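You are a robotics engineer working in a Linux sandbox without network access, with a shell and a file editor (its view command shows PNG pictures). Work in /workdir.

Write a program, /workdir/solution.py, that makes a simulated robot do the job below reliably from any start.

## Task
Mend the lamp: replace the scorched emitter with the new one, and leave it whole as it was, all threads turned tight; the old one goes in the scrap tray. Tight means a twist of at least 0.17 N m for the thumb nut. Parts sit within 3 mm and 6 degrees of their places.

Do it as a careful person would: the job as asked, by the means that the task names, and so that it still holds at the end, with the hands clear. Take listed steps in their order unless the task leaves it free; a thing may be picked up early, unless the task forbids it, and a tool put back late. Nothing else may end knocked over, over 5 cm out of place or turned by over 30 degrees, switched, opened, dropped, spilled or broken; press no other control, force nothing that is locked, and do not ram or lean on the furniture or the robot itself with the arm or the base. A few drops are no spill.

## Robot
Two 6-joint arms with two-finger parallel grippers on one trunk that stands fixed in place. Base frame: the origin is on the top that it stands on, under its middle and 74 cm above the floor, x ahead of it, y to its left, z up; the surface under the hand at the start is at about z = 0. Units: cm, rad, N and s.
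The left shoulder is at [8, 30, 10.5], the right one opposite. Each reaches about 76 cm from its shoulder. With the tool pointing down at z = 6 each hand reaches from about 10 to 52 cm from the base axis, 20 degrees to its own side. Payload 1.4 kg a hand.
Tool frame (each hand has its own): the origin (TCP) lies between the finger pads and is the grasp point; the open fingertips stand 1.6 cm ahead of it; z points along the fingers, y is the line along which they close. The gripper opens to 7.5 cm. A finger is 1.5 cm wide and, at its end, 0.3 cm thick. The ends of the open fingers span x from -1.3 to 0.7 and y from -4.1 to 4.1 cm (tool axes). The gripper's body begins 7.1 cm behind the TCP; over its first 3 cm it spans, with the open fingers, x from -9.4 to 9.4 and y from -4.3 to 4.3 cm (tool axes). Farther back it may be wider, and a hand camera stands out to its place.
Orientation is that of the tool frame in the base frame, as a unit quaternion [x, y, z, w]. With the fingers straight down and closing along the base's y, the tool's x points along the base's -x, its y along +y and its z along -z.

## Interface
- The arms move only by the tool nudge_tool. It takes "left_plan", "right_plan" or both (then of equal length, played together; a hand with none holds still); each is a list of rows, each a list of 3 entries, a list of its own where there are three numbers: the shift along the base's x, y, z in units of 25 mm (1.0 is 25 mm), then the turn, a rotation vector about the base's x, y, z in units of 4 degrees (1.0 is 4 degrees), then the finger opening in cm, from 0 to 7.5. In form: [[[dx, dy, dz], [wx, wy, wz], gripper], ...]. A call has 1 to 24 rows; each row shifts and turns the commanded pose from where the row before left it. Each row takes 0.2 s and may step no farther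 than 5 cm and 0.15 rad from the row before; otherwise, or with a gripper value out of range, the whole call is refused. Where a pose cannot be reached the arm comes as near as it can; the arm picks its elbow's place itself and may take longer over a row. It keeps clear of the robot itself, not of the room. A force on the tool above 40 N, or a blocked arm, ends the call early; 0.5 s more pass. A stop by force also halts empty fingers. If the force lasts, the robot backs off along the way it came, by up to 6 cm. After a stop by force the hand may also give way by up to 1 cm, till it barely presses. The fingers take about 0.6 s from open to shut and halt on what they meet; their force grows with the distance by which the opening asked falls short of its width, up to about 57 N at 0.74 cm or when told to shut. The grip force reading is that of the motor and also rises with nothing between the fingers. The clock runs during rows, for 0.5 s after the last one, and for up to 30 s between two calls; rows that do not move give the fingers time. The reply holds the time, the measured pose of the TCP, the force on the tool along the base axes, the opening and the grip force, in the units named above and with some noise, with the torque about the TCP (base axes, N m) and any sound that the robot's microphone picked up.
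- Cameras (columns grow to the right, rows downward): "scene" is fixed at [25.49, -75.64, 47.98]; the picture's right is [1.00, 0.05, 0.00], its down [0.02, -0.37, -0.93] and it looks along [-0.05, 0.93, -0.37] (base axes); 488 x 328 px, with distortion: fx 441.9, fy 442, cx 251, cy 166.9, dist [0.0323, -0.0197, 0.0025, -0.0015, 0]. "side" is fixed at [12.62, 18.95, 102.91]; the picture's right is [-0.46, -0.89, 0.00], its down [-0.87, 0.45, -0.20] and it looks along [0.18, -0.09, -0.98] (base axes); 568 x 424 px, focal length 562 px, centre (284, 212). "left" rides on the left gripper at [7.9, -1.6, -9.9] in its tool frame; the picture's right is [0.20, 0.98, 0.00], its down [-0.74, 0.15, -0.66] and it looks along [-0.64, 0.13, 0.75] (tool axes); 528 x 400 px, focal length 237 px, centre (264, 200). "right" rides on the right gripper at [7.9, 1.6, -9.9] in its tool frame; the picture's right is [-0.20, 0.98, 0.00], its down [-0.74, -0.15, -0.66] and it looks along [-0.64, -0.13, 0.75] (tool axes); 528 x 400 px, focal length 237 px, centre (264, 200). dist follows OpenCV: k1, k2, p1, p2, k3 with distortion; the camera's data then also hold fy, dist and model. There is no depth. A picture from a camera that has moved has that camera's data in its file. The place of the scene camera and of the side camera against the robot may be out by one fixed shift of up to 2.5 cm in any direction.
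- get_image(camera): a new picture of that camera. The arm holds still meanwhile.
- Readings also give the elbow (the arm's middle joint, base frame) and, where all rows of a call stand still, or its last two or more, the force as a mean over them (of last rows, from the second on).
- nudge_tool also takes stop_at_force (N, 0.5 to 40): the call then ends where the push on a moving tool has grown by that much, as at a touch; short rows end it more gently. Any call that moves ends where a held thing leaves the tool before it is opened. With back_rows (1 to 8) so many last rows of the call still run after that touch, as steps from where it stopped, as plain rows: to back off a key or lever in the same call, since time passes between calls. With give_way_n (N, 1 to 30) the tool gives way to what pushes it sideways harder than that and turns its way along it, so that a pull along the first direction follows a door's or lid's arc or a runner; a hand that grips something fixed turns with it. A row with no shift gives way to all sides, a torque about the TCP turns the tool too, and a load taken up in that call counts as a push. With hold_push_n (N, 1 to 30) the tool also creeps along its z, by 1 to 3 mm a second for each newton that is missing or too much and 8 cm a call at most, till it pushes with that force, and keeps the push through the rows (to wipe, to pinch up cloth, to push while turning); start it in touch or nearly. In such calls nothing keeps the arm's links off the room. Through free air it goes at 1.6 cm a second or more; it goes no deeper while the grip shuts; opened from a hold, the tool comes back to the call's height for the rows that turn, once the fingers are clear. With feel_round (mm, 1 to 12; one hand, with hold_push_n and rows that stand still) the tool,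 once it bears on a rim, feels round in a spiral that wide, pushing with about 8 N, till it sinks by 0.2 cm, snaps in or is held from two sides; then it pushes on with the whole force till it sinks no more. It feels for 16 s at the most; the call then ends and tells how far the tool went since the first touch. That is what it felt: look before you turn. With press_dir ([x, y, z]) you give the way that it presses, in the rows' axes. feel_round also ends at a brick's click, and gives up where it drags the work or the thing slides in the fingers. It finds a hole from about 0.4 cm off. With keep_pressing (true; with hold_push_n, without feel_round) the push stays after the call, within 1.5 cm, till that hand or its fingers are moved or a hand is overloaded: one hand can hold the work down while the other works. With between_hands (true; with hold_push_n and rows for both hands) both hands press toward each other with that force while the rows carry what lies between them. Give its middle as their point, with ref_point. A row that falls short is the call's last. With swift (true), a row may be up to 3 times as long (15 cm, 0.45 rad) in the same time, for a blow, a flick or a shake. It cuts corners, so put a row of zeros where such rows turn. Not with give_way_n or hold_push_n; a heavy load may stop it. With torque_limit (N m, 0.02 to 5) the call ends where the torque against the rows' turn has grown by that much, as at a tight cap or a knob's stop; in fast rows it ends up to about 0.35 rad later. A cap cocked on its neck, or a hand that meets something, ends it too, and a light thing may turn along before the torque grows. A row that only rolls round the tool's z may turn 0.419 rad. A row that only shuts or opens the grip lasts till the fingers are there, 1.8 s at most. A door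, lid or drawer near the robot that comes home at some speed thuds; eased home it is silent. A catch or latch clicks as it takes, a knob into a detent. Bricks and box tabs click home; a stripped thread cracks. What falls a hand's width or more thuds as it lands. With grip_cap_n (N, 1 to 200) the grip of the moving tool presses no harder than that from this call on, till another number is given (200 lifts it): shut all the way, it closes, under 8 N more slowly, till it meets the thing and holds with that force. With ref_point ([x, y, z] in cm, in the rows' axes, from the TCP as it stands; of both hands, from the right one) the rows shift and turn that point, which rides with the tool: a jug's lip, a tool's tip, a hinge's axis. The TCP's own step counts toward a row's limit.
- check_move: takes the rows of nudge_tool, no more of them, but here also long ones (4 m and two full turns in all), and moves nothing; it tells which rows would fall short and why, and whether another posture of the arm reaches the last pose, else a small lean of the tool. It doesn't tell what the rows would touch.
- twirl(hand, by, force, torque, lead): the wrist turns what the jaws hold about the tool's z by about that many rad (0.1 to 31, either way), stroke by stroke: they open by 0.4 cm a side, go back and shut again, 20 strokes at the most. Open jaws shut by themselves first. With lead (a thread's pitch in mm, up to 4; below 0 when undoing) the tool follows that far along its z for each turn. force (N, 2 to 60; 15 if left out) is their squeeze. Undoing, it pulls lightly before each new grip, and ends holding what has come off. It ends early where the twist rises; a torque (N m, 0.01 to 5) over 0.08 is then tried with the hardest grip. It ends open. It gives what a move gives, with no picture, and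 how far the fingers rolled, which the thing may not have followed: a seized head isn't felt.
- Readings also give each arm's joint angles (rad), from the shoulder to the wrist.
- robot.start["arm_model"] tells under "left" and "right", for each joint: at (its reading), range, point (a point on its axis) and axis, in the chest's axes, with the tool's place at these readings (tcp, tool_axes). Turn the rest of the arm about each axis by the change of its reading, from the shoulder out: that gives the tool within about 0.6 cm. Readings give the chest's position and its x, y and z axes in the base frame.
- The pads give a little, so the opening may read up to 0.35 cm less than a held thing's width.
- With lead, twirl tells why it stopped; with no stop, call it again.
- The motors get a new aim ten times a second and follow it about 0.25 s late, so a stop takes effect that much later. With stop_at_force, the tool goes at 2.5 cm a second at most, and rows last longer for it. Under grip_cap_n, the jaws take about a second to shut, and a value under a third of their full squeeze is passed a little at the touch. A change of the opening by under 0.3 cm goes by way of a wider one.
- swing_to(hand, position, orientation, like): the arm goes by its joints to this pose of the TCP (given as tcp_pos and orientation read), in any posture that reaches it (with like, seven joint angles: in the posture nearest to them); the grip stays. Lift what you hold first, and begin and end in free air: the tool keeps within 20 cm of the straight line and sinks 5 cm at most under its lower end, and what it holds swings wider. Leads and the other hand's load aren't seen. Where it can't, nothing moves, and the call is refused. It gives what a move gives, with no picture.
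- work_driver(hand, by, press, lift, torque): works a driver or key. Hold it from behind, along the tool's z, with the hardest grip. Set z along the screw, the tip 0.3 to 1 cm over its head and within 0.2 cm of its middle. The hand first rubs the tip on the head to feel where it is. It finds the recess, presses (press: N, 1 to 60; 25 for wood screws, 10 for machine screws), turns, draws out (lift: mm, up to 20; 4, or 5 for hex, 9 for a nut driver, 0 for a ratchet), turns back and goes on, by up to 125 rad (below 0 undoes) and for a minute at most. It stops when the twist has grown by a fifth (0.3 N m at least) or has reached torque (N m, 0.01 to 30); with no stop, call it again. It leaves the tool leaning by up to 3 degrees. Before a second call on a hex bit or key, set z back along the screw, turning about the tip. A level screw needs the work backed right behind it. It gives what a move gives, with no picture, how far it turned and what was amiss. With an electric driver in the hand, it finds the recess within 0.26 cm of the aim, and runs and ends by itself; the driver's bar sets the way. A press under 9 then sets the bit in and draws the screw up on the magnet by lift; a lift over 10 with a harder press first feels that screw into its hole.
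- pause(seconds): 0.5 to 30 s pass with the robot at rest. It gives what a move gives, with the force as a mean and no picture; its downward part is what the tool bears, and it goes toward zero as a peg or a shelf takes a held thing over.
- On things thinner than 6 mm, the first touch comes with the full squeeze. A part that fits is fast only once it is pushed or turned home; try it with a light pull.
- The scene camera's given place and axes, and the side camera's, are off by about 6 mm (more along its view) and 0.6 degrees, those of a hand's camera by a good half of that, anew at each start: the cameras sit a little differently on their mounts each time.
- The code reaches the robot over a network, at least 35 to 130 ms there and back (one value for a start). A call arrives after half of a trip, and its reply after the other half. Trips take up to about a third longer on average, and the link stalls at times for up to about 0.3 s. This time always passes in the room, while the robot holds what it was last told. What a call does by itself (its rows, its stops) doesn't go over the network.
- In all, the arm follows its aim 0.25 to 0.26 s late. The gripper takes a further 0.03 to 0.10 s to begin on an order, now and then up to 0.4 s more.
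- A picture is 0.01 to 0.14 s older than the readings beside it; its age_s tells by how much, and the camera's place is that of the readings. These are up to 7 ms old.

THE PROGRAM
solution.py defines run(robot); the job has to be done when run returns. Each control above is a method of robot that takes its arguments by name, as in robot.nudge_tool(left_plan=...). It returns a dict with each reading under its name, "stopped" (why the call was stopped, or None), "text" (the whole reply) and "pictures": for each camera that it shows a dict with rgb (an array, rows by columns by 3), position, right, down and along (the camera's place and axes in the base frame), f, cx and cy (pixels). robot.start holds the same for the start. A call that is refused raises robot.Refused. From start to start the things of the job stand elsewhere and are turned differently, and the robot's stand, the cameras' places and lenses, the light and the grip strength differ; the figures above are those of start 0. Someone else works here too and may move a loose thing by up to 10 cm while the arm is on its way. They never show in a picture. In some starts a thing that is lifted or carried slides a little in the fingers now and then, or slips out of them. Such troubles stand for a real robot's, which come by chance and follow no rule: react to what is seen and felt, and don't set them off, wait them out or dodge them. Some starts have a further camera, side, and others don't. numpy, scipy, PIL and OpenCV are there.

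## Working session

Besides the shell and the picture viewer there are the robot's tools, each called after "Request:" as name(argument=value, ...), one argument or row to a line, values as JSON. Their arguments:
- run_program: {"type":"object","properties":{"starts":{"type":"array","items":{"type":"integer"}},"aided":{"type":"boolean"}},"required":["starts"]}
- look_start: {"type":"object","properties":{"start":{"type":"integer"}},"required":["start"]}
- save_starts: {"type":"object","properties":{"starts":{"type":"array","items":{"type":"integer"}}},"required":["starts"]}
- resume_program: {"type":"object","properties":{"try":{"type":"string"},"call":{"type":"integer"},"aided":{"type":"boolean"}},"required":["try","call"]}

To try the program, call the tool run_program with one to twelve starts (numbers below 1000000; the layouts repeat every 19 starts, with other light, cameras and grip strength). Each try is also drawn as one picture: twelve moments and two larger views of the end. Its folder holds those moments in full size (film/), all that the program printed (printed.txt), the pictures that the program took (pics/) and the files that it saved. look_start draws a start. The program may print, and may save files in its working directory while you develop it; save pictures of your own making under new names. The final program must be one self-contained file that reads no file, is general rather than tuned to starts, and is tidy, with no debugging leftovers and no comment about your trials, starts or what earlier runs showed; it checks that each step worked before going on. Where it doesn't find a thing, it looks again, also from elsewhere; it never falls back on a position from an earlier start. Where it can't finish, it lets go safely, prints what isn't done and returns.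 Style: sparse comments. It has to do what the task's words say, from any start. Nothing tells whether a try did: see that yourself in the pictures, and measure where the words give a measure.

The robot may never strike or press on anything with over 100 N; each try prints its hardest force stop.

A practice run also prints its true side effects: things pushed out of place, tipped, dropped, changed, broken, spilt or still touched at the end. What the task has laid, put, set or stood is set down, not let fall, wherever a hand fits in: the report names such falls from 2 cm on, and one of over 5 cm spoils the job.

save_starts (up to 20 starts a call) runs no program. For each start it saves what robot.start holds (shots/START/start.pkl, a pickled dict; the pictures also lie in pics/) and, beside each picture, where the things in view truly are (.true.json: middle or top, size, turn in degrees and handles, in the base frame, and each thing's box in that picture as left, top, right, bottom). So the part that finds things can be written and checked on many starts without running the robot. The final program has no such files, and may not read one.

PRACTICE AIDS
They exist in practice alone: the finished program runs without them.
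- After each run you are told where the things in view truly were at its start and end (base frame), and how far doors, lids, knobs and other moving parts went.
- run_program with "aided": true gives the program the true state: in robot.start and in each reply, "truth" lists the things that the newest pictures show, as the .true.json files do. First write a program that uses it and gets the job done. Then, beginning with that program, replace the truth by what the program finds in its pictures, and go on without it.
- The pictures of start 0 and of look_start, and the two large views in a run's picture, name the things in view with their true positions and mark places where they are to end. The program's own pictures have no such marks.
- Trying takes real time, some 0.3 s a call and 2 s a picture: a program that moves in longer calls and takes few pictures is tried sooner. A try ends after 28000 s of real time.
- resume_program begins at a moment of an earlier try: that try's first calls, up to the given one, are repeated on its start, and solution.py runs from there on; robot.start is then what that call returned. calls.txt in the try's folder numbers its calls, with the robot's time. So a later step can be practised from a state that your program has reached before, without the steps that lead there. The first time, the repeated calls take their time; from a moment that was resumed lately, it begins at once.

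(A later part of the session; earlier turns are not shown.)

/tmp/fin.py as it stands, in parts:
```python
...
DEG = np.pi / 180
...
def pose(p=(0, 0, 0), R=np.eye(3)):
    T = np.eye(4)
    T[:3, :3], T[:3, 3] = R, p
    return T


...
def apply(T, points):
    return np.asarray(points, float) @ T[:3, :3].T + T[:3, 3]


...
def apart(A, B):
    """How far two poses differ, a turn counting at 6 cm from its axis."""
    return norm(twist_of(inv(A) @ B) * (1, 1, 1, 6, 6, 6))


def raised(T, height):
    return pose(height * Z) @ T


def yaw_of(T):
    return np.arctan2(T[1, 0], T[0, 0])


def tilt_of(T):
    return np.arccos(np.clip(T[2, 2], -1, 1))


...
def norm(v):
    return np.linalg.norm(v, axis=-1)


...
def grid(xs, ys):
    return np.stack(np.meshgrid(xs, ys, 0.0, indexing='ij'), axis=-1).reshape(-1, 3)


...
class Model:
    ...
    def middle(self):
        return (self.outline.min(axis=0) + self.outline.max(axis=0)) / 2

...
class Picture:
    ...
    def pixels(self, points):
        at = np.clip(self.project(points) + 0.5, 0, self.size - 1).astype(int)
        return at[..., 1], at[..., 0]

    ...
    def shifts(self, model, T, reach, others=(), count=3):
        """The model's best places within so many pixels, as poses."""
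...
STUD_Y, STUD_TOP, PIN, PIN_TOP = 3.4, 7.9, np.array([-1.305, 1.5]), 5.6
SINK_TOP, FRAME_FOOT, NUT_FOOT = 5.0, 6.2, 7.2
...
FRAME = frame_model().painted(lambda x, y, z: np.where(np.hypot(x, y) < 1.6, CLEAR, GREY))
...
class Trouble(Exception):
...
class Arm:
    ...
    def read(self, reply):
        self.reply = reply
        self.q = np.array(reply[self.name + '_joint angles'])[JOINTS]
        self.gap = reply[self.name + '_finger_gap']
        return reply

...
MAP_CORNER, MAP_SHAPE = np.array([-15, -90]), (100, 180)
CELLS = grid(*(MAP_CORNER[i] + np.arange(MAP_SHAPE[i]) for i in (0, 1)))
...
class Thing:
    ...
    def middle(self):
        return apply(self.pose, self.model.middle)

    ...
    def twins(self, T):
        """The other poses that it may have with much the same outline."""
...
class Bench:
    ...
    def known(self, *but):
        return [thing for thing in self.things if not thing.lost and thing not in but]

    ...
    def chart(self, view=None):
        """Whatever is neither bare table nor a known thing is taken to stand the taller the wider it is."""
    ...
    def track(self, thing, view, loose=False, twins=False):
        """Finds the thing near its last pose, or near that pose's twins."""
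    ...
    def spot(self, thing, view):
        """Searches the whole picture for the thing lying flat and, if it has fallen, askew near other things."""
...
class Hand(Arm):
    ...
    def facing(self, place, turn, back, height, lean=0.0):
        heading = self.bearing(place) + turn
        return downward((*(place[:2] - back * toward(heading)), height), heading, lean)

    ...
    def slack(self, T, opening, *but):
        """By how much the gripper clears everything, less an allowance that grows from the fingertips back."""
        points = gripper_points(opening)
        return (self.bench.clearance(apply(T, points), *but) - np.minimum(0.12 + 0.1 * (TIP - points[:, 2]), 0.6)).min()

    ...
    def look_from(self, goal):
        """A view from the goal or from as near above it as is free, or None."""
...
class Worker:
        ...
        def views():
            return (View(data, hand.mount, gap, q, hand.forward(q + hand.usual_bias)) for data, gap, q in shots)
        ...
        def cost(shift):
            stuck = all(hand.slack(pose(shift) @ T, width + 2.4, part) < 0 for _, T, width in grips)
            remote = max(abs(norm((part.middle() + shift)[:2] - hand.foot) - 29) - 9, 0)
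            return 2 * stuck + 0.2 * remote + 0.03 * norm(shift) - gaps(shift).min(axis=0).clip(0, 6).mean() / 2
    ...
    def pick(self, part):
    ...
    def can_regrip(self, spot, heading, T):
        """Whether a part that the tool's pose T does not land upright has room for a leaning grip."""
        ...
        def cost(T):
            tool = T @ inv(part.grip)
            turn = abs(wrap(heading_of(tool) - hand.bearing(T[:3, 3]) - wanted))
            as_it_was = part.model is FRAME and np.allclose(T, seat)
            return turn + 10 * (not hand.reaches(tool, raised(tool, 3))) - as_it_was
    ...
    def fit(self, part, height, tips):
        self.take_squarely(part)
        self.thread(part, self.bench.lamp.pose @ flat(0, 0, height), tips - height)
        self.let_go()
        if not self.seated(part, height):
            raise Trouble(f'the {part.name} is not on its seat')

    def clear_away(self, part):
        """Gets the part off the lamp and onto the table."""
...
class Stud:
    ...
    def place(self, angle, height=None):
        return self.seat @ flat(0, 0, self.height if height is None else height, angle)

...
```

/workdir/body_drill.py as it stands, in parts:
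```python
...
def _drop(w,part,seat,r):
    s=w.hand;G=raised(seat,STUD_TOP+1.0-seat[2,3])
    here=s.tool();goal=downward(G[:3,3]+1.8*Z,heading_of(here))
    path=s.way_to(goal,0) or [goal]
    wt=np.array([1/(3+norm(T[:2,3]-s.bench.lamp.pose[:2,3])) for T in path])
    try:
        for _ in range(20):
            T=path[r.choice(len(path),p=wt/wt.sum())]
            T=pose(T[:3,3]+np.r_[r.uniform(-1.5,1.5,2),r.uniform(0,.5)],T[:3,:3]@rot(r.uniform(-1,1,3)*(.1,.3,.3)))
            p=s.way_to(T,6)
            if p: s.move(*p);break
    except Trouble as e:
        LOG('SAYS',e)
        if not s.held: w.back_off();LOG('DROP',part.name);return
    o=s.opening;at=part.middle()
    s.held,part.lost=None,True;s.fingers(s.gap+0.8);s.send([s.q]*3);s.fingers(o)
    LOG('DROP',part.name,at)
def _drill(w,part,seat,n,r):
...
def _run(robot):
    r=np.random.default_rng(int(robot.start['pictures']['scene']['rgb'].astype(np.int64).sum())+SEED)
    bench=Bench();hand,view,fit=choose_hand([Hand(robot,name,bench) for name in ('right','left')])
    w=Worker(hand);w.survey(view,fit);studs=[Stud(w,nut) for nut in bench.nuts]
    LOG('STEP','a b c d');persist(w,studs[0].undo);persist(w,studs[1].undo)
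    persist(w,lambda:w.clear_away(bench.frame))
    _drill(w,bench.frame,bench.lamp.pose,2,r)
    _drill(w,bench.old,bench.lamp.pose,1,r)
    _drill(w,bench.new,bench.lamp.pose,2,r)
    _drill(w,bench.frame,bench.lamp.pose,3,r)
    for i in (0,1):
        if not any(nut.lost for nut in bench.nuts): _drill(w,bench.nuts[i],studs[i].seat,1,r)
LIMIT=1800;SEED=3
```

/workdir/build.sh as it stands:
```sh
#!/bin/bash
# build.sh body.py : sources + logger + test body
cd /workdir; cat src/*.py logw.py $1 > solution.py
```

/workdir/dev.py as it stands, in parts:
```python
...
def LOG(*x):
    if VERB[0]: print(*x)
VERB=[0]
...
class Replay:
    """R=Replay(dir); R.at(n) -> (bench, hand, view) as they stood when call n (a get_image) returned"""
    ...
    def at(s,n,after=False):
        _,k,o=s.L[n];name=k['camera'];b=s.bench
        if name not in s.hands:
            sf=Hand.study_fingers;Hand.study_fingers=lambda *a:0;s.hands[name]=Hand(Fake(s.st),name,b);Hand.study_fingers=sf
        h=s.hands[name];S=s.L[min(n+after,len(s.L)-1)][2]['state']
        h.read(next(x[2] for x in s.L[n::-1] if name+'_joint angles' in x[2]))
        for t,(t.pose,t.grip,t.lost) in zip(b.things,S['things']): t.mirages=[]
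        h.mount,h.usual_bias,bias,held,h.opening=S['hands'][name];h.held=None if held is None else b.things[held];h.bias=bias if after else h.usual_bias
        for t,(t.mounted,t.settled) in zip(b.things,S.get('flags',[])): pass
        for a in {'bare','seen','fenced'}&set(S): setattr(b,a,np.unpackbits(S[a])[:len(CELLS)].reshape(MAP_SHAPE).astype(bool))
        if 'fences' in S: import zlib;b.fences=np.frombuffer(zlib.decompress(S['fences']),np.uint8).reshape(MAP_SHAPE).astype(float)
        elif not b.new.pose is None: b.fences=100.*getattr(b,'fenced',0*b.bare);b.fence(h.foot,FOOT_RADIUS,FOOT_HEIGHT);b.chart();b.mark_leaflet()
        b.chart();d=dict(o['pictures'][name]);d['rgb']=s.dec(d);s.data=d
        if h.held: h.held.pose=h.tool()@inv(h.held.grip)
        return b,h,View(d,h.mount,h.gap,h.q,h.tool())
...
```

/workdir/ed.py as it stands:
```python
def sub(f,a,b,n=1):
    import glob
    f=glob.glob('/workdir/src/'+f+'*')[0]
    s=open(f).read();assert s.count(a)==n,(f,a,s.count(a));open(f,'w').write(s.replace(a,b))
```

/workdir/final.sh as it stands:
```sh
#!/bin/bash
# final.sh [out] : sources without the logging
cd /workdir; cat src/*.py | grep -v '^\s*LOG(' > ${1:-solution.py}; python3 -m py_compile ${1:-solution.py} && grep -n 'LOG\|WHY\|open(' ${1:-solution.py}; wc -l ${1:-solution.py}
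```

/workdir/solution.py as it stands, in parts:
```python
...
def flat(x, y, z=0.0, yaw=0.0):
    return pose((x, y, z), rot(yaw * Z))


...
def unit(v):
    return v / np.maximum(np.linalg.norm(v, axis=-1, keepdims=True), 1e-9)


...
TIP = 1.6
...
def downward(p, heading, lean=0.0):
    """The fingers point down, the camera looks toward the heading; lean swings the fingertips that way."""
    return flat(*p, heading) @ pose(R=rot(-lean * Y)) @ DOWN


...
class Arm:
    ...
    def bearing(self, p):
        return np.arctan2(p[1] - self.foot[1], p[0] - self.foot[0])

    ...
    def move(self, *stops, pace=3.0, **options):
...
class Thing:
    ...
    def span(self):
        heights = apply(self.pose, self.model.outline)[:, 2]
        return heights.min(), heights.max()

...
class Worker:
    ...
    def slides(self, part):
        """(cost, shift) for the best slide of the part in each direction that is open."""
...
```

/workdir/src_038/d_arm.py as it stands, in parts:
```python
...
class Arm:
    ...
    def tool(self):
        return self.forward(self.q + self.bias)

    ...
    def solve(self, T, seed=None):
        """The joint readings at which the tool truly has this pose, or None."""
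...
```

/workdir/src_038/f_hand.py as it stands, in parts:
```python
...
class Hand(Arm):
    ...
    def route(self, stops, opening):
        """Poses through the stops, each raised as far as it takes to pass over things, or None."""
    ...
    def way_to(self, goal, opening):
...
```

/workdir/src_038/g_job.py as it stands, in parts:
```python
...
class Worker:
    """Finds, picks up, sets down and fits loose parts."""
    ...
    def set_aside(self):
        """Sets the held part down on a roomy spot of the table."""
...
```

```bash
cd /workdir && cat > y78.py <<'EOF'
from dev import *
import time
np.set_printoptions(precision=2,suppress=True,legacy='1.25',linewidth=170)
R=Replay('038_start324');b,h,v=R.at(418,True);w=Worker(h)
class Stop(Exception): pass
def tr(G,o=0):
    print('start',h.tool()[:3,3],h.q,'goal',G[:3,3],h.solve(G),h.limits.T)
    t0=time.process_time();print(h.way_to(G,0) is not None,time.process_time()-t0)
    e=h.eased
    def ee(T):
        S=e(T);print(T[:3,3],h.solve(T),S is not None);return S
    h.eased=ee;h.route([h.tool(),G],0);raise Stop
h.travel=tr
try: w.set_aside()
except Stop: pass
EOF
python3 y78.py
```

```text
start [20.81  2.29  5.5 ] [ 1.24 -0.09  2.37  0.14  1.85  0.31] goal [26.88  6.38  8.41] [ 1.4   0.66  1.42  1.23  2.29 -1.35] [[-2.58 -1.54  0.03 -1.54  0.03 -2.06]
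 [ 3.02  2.06  3.05  1.54  3.11  2.06]]
False 3.339831819
[20.81  2.29  5.65] [ 1.24 -0.1   2.37  0.14  1.85  0.31] True
[21.09  2.51  5.79] [ 1.19 -0.06  2.29  0.24  1.73  0.22] True
[21.38  2.73  5.94] [ 1.16 -0.01  2.2   0.34  1.63  0.12] True
[21.67  2.95  6.08] [1.13 0.05 2.1  0.46 1.55 0.02] True
[21.95  3.17  6.23] [ 1.11  0.12  1.99  0.58  1.5  -0.09] True
[22.25  3.39  6.37] [ 1.1   0.2   1.87  0.7   1.46 -0.19] True
[22.54  3.6   6.52] [ 1.1   0.27  1.75  0.83  1.45 -0.29] True
[22.83  3.81  6.66] [ 1.11  0.35  1.63  0.95  1.45 -0.39] True
[23.13  4.02  6.81] [ 1.12  0.43  1.51  1.07  1.47 -0.48] True
[23.43  4.23  6.95] [ 1.14  0.51  1.4   1.18  1.5  -0.56] True
[23.74  4.44  7.1 ] [ 1.16  0.58  1.3   1.28  1.54 -0.65] True
[24.04  4.64  7.25] [ 1.18  0.64  1.2   1.37  1.59 -0.72] True
[24.35  4.84  7.39] [ 1.21  0.7   1.13  1.44  1.65 -0.79] True
[ 24.66   5.04 106.54] None False
[ 24.97   5.24 106.68] None False
[ 25.28   5.44 106.83] None False
[ 25.6    5.63 106.97] None False
[ 25.91   5.82 107.12] None False
[ 26.23   6.01 107.26] None False
[ 26.56   6.2  107.26] None False
[ 26.88   6.38 107.26] None False
```

```bash
cd /workdir && cat > e7.py <<'EOF'
from ed import sub
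# landings need a way
sub('g_job',"""        options.sort(key=lambda option: option[0])
""","""        options.sort(key=lambda option: option[0])
        barred, height = [], 4.2 if any_side else 3
""")
sub('g_job',"""            if choosy and not self.can_regrip(spot, heading, T):
""","""            if any(apart(S, T) < 4 for S in barred) or (choosy and not self.can_regrip(spot, heading, T)):
""")
sub('g_job',"""raised(T, 4.5 if any_side else 3))
                    and hand.slack(raised(T, 0.3), hand.gap + 1.4, part) > 0):
                return spot, T[:3, :3]
""","""raised(T, height + 0.3))
                    and hand.slack(raised(T, 0.3), hand.gap + 1.4, part) > 0):
                if hand.way_to(raised(T, height), 0):
                    return spot, T[:3, :3]
                barred.append(T)
""")
# frame by its end
sub('g_job',"""        shifts = (0, -2.5, 2.5) if part.model is FRAME""","""        shifts = (0, -2.5, 2.5, -3.8, 3.8) if part.model is FRAME""")
sub('g_job',"""        return tilt_of(part.grip) > np.pi - 0.25 and abs(part.grip[0, 1]) > 0.9 and tips[2] > -0.1
""","""        return tilt_of(part.grip) > np.pi - 0.25 and abs(part.grip[0, 1]) > 0.9 and tips[2] > -0.1 and abs(tips[1]) < 3
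""")
# no slide for the worse
sub('g_job',"""        least[0] -= 0.4
""","""        least[0] -= 0.4
        most = cost(np.zeros(3)) + 0.3
""")
sub('g_job',"""            if shifts:
                yield min(((cost(shift), shift) for shift in shifts), key=lambda slide: slide[0])
""","""            costs = [cost(shift) for shift in shifts]
            if costs and min(costs) < most:
                yield min(costs), shifts[np.argmin(costs)]
""")
sub('g_job','''for the best slide of the part in each direction that is open."""''','''for the best slide of the part in each direction that is open and not for the worse."""''')
# the tray may have been knocked
sub('g_job',"""            bench.chart(view)
            views.append(view)
""","""            if by_tray:
                bench.track(bench.tray, view)
            bench.chart(view)
            views.append(view)
""")
sub('g_job',"""        views, guesses, sure = [view], [thing.pose] + thing.twins(thing.pose), False
""","""        views, guesses, sure = [view], [thing.pose] + thing.twins(thing.pose), False
        by_tray = bench.tray in bench.known(thing) and norm(place - bench.tray.middle()) < thing.model.radius + 9
""")
# nearer to the leaflet
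sub('e_bench',"""        self.seen, self.bare = np.zeros((2,) + MAP_SHAPE, bool)
        self.fences = np.zeros(MAP_SHAPE)
""","""        self.seen, self.bare, self.leaflet_foot = np.zeros((3,) + MAP_SHAPE, bool)
        self.fences, self.leeway = np.zeros((2,) + MAP_SHAPE)
""")
sub('e_bench',"""        self.heights = np.maximum(np.where(self.depth > 0, 4 + 2 * (self.depth - 1) * self.seen, 0), self.fences)
""","""        heights = np.where(self.depth > 0, 4 + 2 * (self.depth - 1) * self.seen, 0)
        self.heights = (np.maximum(heights, self.fences) - self.leeway).clip(0)
""")
sub('e_bench',"""np.ones((1, 9), np.uint8)))
        self.chart()
""",'''np.ones((1, 9), np.uint8)))
        self.leaflet_foot = (self.fences > 0) & (self.fences < 13)
        self.chart()

    def venture(self, thing):
        """Narrows the margin at the leaflet's foot round a thing that lies there, if any margin is left."""
        away = (norm(CELLS - thing.middle()) - thing.model.radius).reshape(MAP_SHAPE)
        margin = self.leaflet_foot & (self.leeway < 6)
        if not (margin & (away < 2)).any():
            return False
        self.leeway[margin & (away < 8)] += 2
        self.chart()
        return True
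''')
sub('g_job',"""                if not choice:
                    break
""","""                if not choice and self.bench.venture(part):
                    continue
                if not choice:
                    break
""")
sub('g_job',"""        for view in filter(None, (hand.look_from(hand.facing(place, turn, 2, place[2] + 5)) for turn in turns)):
""","""
        def look(turn):
            return (hand.look_from(hand.facing(place, turn, 2, place[2] + 5))
                    or hand.look_from(hand.facing(place, turn, 7, place[2] + 5, 0.3)))
        for view in filter(None, map(look, turns)):
""")
# which emitter
sub('c_view',"""    def rate(self""",'''    def chip_is_pale(self, T):
        """The new emitter's chip has about three times the blue of its rim, the scorched one's hardly more."""
        face = grid(*[np.linspace(-1.6, 1.6, 17)] * 2)
        blue, size = self.rgb[self.pixels(apply(T, face + 1.2 * Z))][:, 2] + 8, abs(face).max(axis=1)
        LOG('chip', np.median(blue[size < 1.05]) / np.median(blue[size > 1.35]))
        return np.median(blue[size < 1.05]) > 1.8 * np.median(blue[size > 1.35])

    def rate(self''')
sub('e_bench',"""    def others(self, view""",'''    def swap_emitters(self):
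        """Puts right that each emitter has been taken for the other."""
        old, new = self.old, self.new
        old.pose, old.lost, old.mounted, old.settled, new.pose = new.pose, False, True, False, old.pose
        new.lost, new.mounted = True, False

    def others(self, view''')
sub('g_job',"""        return part.mounted

""","""        if part is self.bench.new and part.mounted and not view.chip_is_pale(fit.T):
            self.bench.swap_emitters()
        return part.mounted

""")
sub('h_nuts',"""def tighten_evenly(""","""def fit_emitter(worker):
    bench = worker.bench
    if not bench.old.settled and worker.hand.held is not bench.new:
        worker.clear_away(bench.old)
    worker.fit(bench.new, SINK_TOP, PIN_TOP)


def tighten_evenly(""")
sub('h_nuts',"lambda: worker.fit(bench.new, SINK_TOP, PIN_TOP)","lambda: fit_emitter(worker)")
EOF
python3 e7.py && ./final.sh /tmp/fin.py && awk 'length>120' /tmp/fin.py; python3 unused.py
python3 - <<'EOF'
s=open('dev.py').read()
s=s.replace("        b.chart();d=dict(o['pictures'][name])","        b.leaflet_foot=(b.fences>0)&(b.fences<13);b.leeway*=0\n        b.chart();d=dict(o['pictures'][name])")
open('dev.py','w').write(s)
EOF
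cat > y79.py <<'EOF'
from dev import *
import time
np.set_printoptions(precision=2,suppress=True,legacy='1.25',linewidth=150)
for run,n,i in (('038_start324',461,5),('035_start319',623,5),('038_start328',352,2),('038_start326',196,2),('038_start324',418,2),('035_start322',563,2)):
    R=Replay(run);n=min(R.shots,key=lambda s:abs(s-n));b,h,v=R.at(n,True);w=Worker(h);t=b.things[i]
    if n==461: t.lost=True;b.spot(t,v)
    t.lost=False;t0=time.time();VERB[0]=1
    def tr(G,o=0): print('route',h.way_to(G,o) is not None);raise Trouble('')
    h.travel=tr
    try: w.set_aside() if h.held else w.pick(t)
    except Trouble as e: print(e,run,n,t.middle(),b.leeway.max(),round(time.time()-t0))
    VERB[0]=0
R=Replay('038_start328')
for n in (188,190,192):
    b,h,v=R.at(n,True);a=b.tray.pose;f=b.track(b.tray,v);print(n,bool(f),a[:3,3],b.tray.pose[:3,3],yaw_of(b.tray.pose)/DEG,[(x['centre'],x['yaw']) for x in R.L[n][2]['truth'] if x['name']=='scrap tray'])
EOF
python3 y79.py
```

```text
2196 /tmp/fin.py
shove thumb nut [46.62 -7.49  1.23] [45.29 -5.26  1.9 ] 1.83 0.25 [ 1.47 -3.61  0.  ]
route True
 038_start324 461 [46.62 -7.49  1.23] 4.0 29
the thumb nut could not be gripped 035_start319 623 [38.93 -8.46  0.71] 0.0 6
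grip window frame 0.6 0.7 [ 23.56 -14.97   1.86] -0.03 0.12
route True
 038_start328 352 [ 27.39 -15.08   0.49] 0.0 1
the window frame could not be gripped 038_start326 196 [ 35.16 -20.8    0.89] 0.0 3
aside window frame [ 20. -42.   0.]
route True
 038_start324 418 [21.34  2.89  4.31] 0.0 6
aside window frame [18. 10.  0.]
route True
 035_start322 563 [17.91  9.6   1.87] 0.0 3
188 True [ 32.81 -22.53   0.  ] [ 32.52 -23.79   0.  ] -93.5005658997792 [([32.6, -23.7, 1.5], -94.0)]
190 True [ 32.81 -22.53   0.  ] [ 32.33 -23.44   0.  ] -92.99860745687336 [([32.6, -23.7, 1.5], -94.0)]
192 True [ 32.81 -22.53   0.  ] [ 32.34 -23.55   0.  ] -93.33738724046216 [([32.6, -23.7, 1.5], -94.0)]
```

```bash
cd /workdir && cat > e8.py <<'EOF'
from ed import sub
sub('g_job','''        """(cost, tool pose, stroke) for the ways in which the shut fingers can slide the part along."""
        middle, bearing, (foot, top) = part.middle(), self.hand.bearing(part.middle()), part.span()
        for cost, shift in self.slides(part):
            way = unit(shift)
            tip = middle - (((middle - apply(part.pose, part.model.outline)) @ way).max() + 1.5) * way
            for turn, lean, rise in itertools.product(np.linspace(-2, 2, 13), (0, 0.25, 0.5), (0.35, 0.55, 0.8, 1.1)):
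                T = downward((*tip[:2], foot + rise), bearing, lean) @ flat(0, 0, -TIP, turn)
                # The fingers' slanted back would ride up on the part.
                if foot + rise < top - 0.4 and T[:3, 0] @ way > -0.4:
                    yield cost + lean + rise + 0.3 * abs((way @ T[:3, :2]).prod()), T, shift + 0.9 * way
''','''        """(cost, tool pose, stroke) for the ways in which the shut fingers can push the part, or drag it by its top."""
        middle, bearing, (foot, top) = part.middle(), self.hand.bearing(part.middle()), part.span()
        turns = np.linspace(-2, 2, 13)
        for cost, shift in self.slides(part):
            way = unit(shift)
            tip = middle - (((middle - apply(part.pose, part.model.outline)) @ way).max() + 1.5) * way
            for turn, lean, rise in itertools.product(turns, (0, 0.25, 0.5, -0.2), (0.35, 0.55, 0.8, 1.1)):
                T = downward((*tip[:2], foot + rise), bearing, lean) @ flat(0, 0, -TIP, turn)
                # The fingers' slanted back would ride up on the part.
                if foot + rise < top - 0.4 and T[:3, 0] @ way > -0.4:
                    yield cost + abs(lean) + rise + 0.3 * abs((way @ T[:3, :2]).prod()), T, shift + 0.9 * way
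            if abs(part.pose[2, 2]) > 0.99:
                for turn in turns:
                    yield cost + 1.5 + 0.1 * abs(turn), downward((*middle[:2], top + TIP - 0.7), bearing + turn), shift
''')
sub('g_job','''"""Slides a part on the table to a roomier place, if the fingers get behind it."""''','''"""Slides a part on the table to a roomier place, if the fingers get at it."""''')
EOF
python3 e8.py; python3 y79.py | head -12
cat > body_tray.py <<'EOF'
exec_marker=0
EOF
python3 - <<'EOF'
s=open('/workdir/body_drill.py').read()
a=s.index("    s=w.hand;G=raised");b=s.index("    except Trouble as e:\n        LOG('SAYS',e)")
s=s[:a]+'''    s=w.hand;b=s.bench
    try:
        for _ in range(20):
            if r.random()<0.65 and part is not b.new: c=apply(b.tray.pose,r.uniform(-1,1,3)*(3.5,5,0))
            else:
                c=b.lamp.pose[:3,3]+(r.uniform(5,11),r.uniform(-9,9),0)
            T=downward(c+r.uniform(6,8)*Z,s.bearing(c)+r.uniform(-1.3,1.3),r.uniform(0,.2))
            p=s.way_to(T,6)
            if p: s.move(*p);break
'''+s[b:]
a=s.index("    _drill(w,bench.frame,bench.lamp.pose,2,r)")
s=s[:a]+'''    _drill(w,bench.frame,bench.lamp.pose,3,r)
    _drill(w,bench.old,bench.lamp.pose,1,r)
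    _drill(w,bench.new,bench.lamp.pose,1,r)
    for i in (0,1):
        if not any(nut.lost for nut in bench.nuts): _drill(w,bench.nuts[i],studs[i].seat,1,r)
    if not bench.frame.lost: _drill(w,bench.frame,bench.lamp.pose,2,r)
LIMIT=1700;SEED=4
'''
open('/workdir/body_tray.py','w').write(s)
EOF
./build.sh body_tray.py; python3 -m py_compile solution.py
```

```text
shove thumb nut [46.62 -7.49  1.23] [45.29 -5.26  1.9 ] 1.83 0.25 [ 1.47 -3.61  0.  ]
route True
 038_start324 461 [46.62 -7.49  1.23] 4.0 19
shove thumb nut [38.93 -8.46  0.71] [38.93 -8.46  2.32] -1.42 0.0 [-0.04 -3.    0.  ]
route True
 035_start319 623 [38.93 -8.46  0.71] 0.0 6
grip window frame 0.6 0.7 [ 23.56 -14.97   1.86] -0.03 0.12
route True
 038_start328 352 [ 27.39 -15.08   0.49] 0.0 1
the window frame could not be gripped 038_start326 196 [ 35.16 -20.8    0.89] 0.0 2
aside window frame [ 20. -42.   0.]
route True
```

```bash
cd /workdir && ls && wc -l src/*.py && cat build.sh final.sh && cat body_tray.py && ls runs | tail -12
```

```text
__pycache__
an1.py
an2.py
b2.py
base.py
bias.pkl
bias0.pkl
bias1.pkl
body.py
body_a.py
body_drill.py
body_drop.py
body_nut.py
body_tray.py
build.sh
dev.py
dr.sh
e1.py
e2.py
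e3.py
e4.py
e5.py
e6.py
e7.py
e8.py
ed.py
ev.sh
final.sh
fing.pkl
kicks.pkl
kin.py
lags.pkl
lg.sh
logw.py
mem.py
mkstate.py
mont.py
moved.py
nuts.py
nutviews.pkl
pics
r106.py
reg.sh
reg_036.txt
runs
searchviews.pkl
searchviews_old.pkl
servo.py
shots
show.py
solution.py
src
src_023
src_025
src_027
src_028
src_030
src_032
src_033
src_035
src_036
src_038
start0
state.py
summ.py
tb.py
tile.py
unused.py
util.py
wall.pkl
wall0.pkl
wall1.pkl
y1.py
y10.py
y11.py
y12.py
y13.py
y14.py
y15.py
y16.py
y17.py
y18.py
y19.py
y2.py
y20.py
y21.py
y22.py
y23.py
y24.py
y25.py
y26.py
y27.py
y28.py
y29.py
y3.py
y30.py
y31.py
y32.py
y33.py
y34.py
y35.py
y36.py
y37.py
y38.py
y39.py
y4.py
y40.py
y41.py
y42.py
y43.py
y44.py
y45.py
y46.py
y5.py
y50.py
y51.py
y52.py
y53.py
y54.py
y55.py
y56.py
y57.py
y58.py
y59.py
y6.py
y60.py
y61.py
y62.py
y63.py
y64.py
y65.py
y66.py
y67.py
y68.py
y69.py
y7.py
y70.py
y71.py
y72.py
y73.py
y74.py
y75.py
y76.py
y77.py
y78.py
y79.py
y8.py
y9.py
z1.py
z10.py
z11.py
z12.py
z2.py
z3.py
z4.py
z5.py
z6.py
z7.py
z8.py
z9.py
   140 src/a_geom.py
   304 src/b_vision.py
   126 src/c_models.py
   131 src/c_view.py
   190 src/d_arm.py
   277 src/e_bench.py
   170 src/f_hand.py
   645 src/g_job.py
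   244 src/h_nuts.py
  2227 total
#!/bin/bash
# build.sh body.py : sources + logger + test body
cd /workdir; cat src/*.py logw.py $1 > solution.py
#!/bin/bash
# final.sh [out] : sources without the logging
cd /workdir; cat src/*.py | grep -v '^\s*LOG(' > ${1:-solution.py}; python3 -m py_compile ${1:-solution.py} && grep -n 'LOG\|WHY\|open(' ${1:-solution.py}; wc -l ${1:-solution.py}

# practice only: lets parts fall on their way, to exercise the recovery
def _drop(w,part,seat,r):
    s=w.hand;b=s.bench
    try:
        for _ in range(20):
            if r.random()<0.65 and part is not b.new: c=apply(b.tray.pose,r.uniform(-1,1,3)*(3.5,5,0))
            else:
                c=b.lamp.pose[:3,3]+(r.uniform(5,11),r.uniform(-9,9),0)
            T=downward(c+r.uniform(6,8)*Z,s.bearing(c)+r.uniform(-1.3,1.3),r.uniform(0,.2))
            p=s.way_to(T,6)
            if p: s.move(*p);break
    except Trouble as e:
        LOG('SAYS',e)
        if not s.held: w.back_off();LOG('DROP',part.name);return
    o=s.opening;at=part.middle()
    s.held,part.lost=None,True;s.fingers(s.gap+0.8);s.send([s.q]*3);s.fingers(o)
    LOG('DROP',part.name,at)
def _drill(w,part,seat,n,r):
    for _ in range(n):
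        t0=Logged.t
        try:
            if not w.hand.held: persist(w,lambda:w.take_squarely(part) if part is not w.bench.old else (w.pick(part),w.lift(1.5)),3)
            _drop(w,part,seat,r);t0=Logged.t
            if part is w.bench.old: persist(w,lambda:w.discard(part),4)
            else: persist(w,lambda:w.take_squarely(part),4)
            LOG('RESULT ok',part.name,round(Logged.t-t0))
        except Trouble as e:
            LOG('RESULT FAIL',part.name,round(Logged.t-t0),e);w.back_off();break
    if w.hand.held: persist(w,lambda:w.hand.held and w.set_aside())
def _run(robot):
    r=np.random.default_rng(int(robot.start['pictures']['scene']['rgb'].astype(np.int64).sum())+SEED)
    bench=Bench();hand,view,fit=choose_hand([Hand(robot,name,bench) for name in ('right','left')])
    w=Worker(hand);w.survey(view,fit);studs=[Stud(w,nut) for nut in bench.nuts]
    LOG('STEP','a b c d');persist(w,studs[0].undo);persist(w,studs[1].undo)
    persist(w,lambda:w.clear_away(bench.frame))
    _drill(w,bench.frame,bench.lamp.pose,3,r)
    _drill(w,bench.old,bench.lamp.pose,1,r)
    _drill(w,bench.new,bench.lamp.pose,1,r)
    for i in (0,1):
        if not any(nut.lost for nut in bench.nuts): _drill(w,bench.nuts[i],studs[i].seat,1,r)
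    if not bench.frame.lost: _drill(w,bench.frame,bench.lamp.pose,2,r)
LIMIT=1700;SEED=4
037_start418
037_start419
038_start323
038_start324
038_start325
038_start326
038_start327
038_start328
038_start329
038_start330
038_start331
038_start332
```

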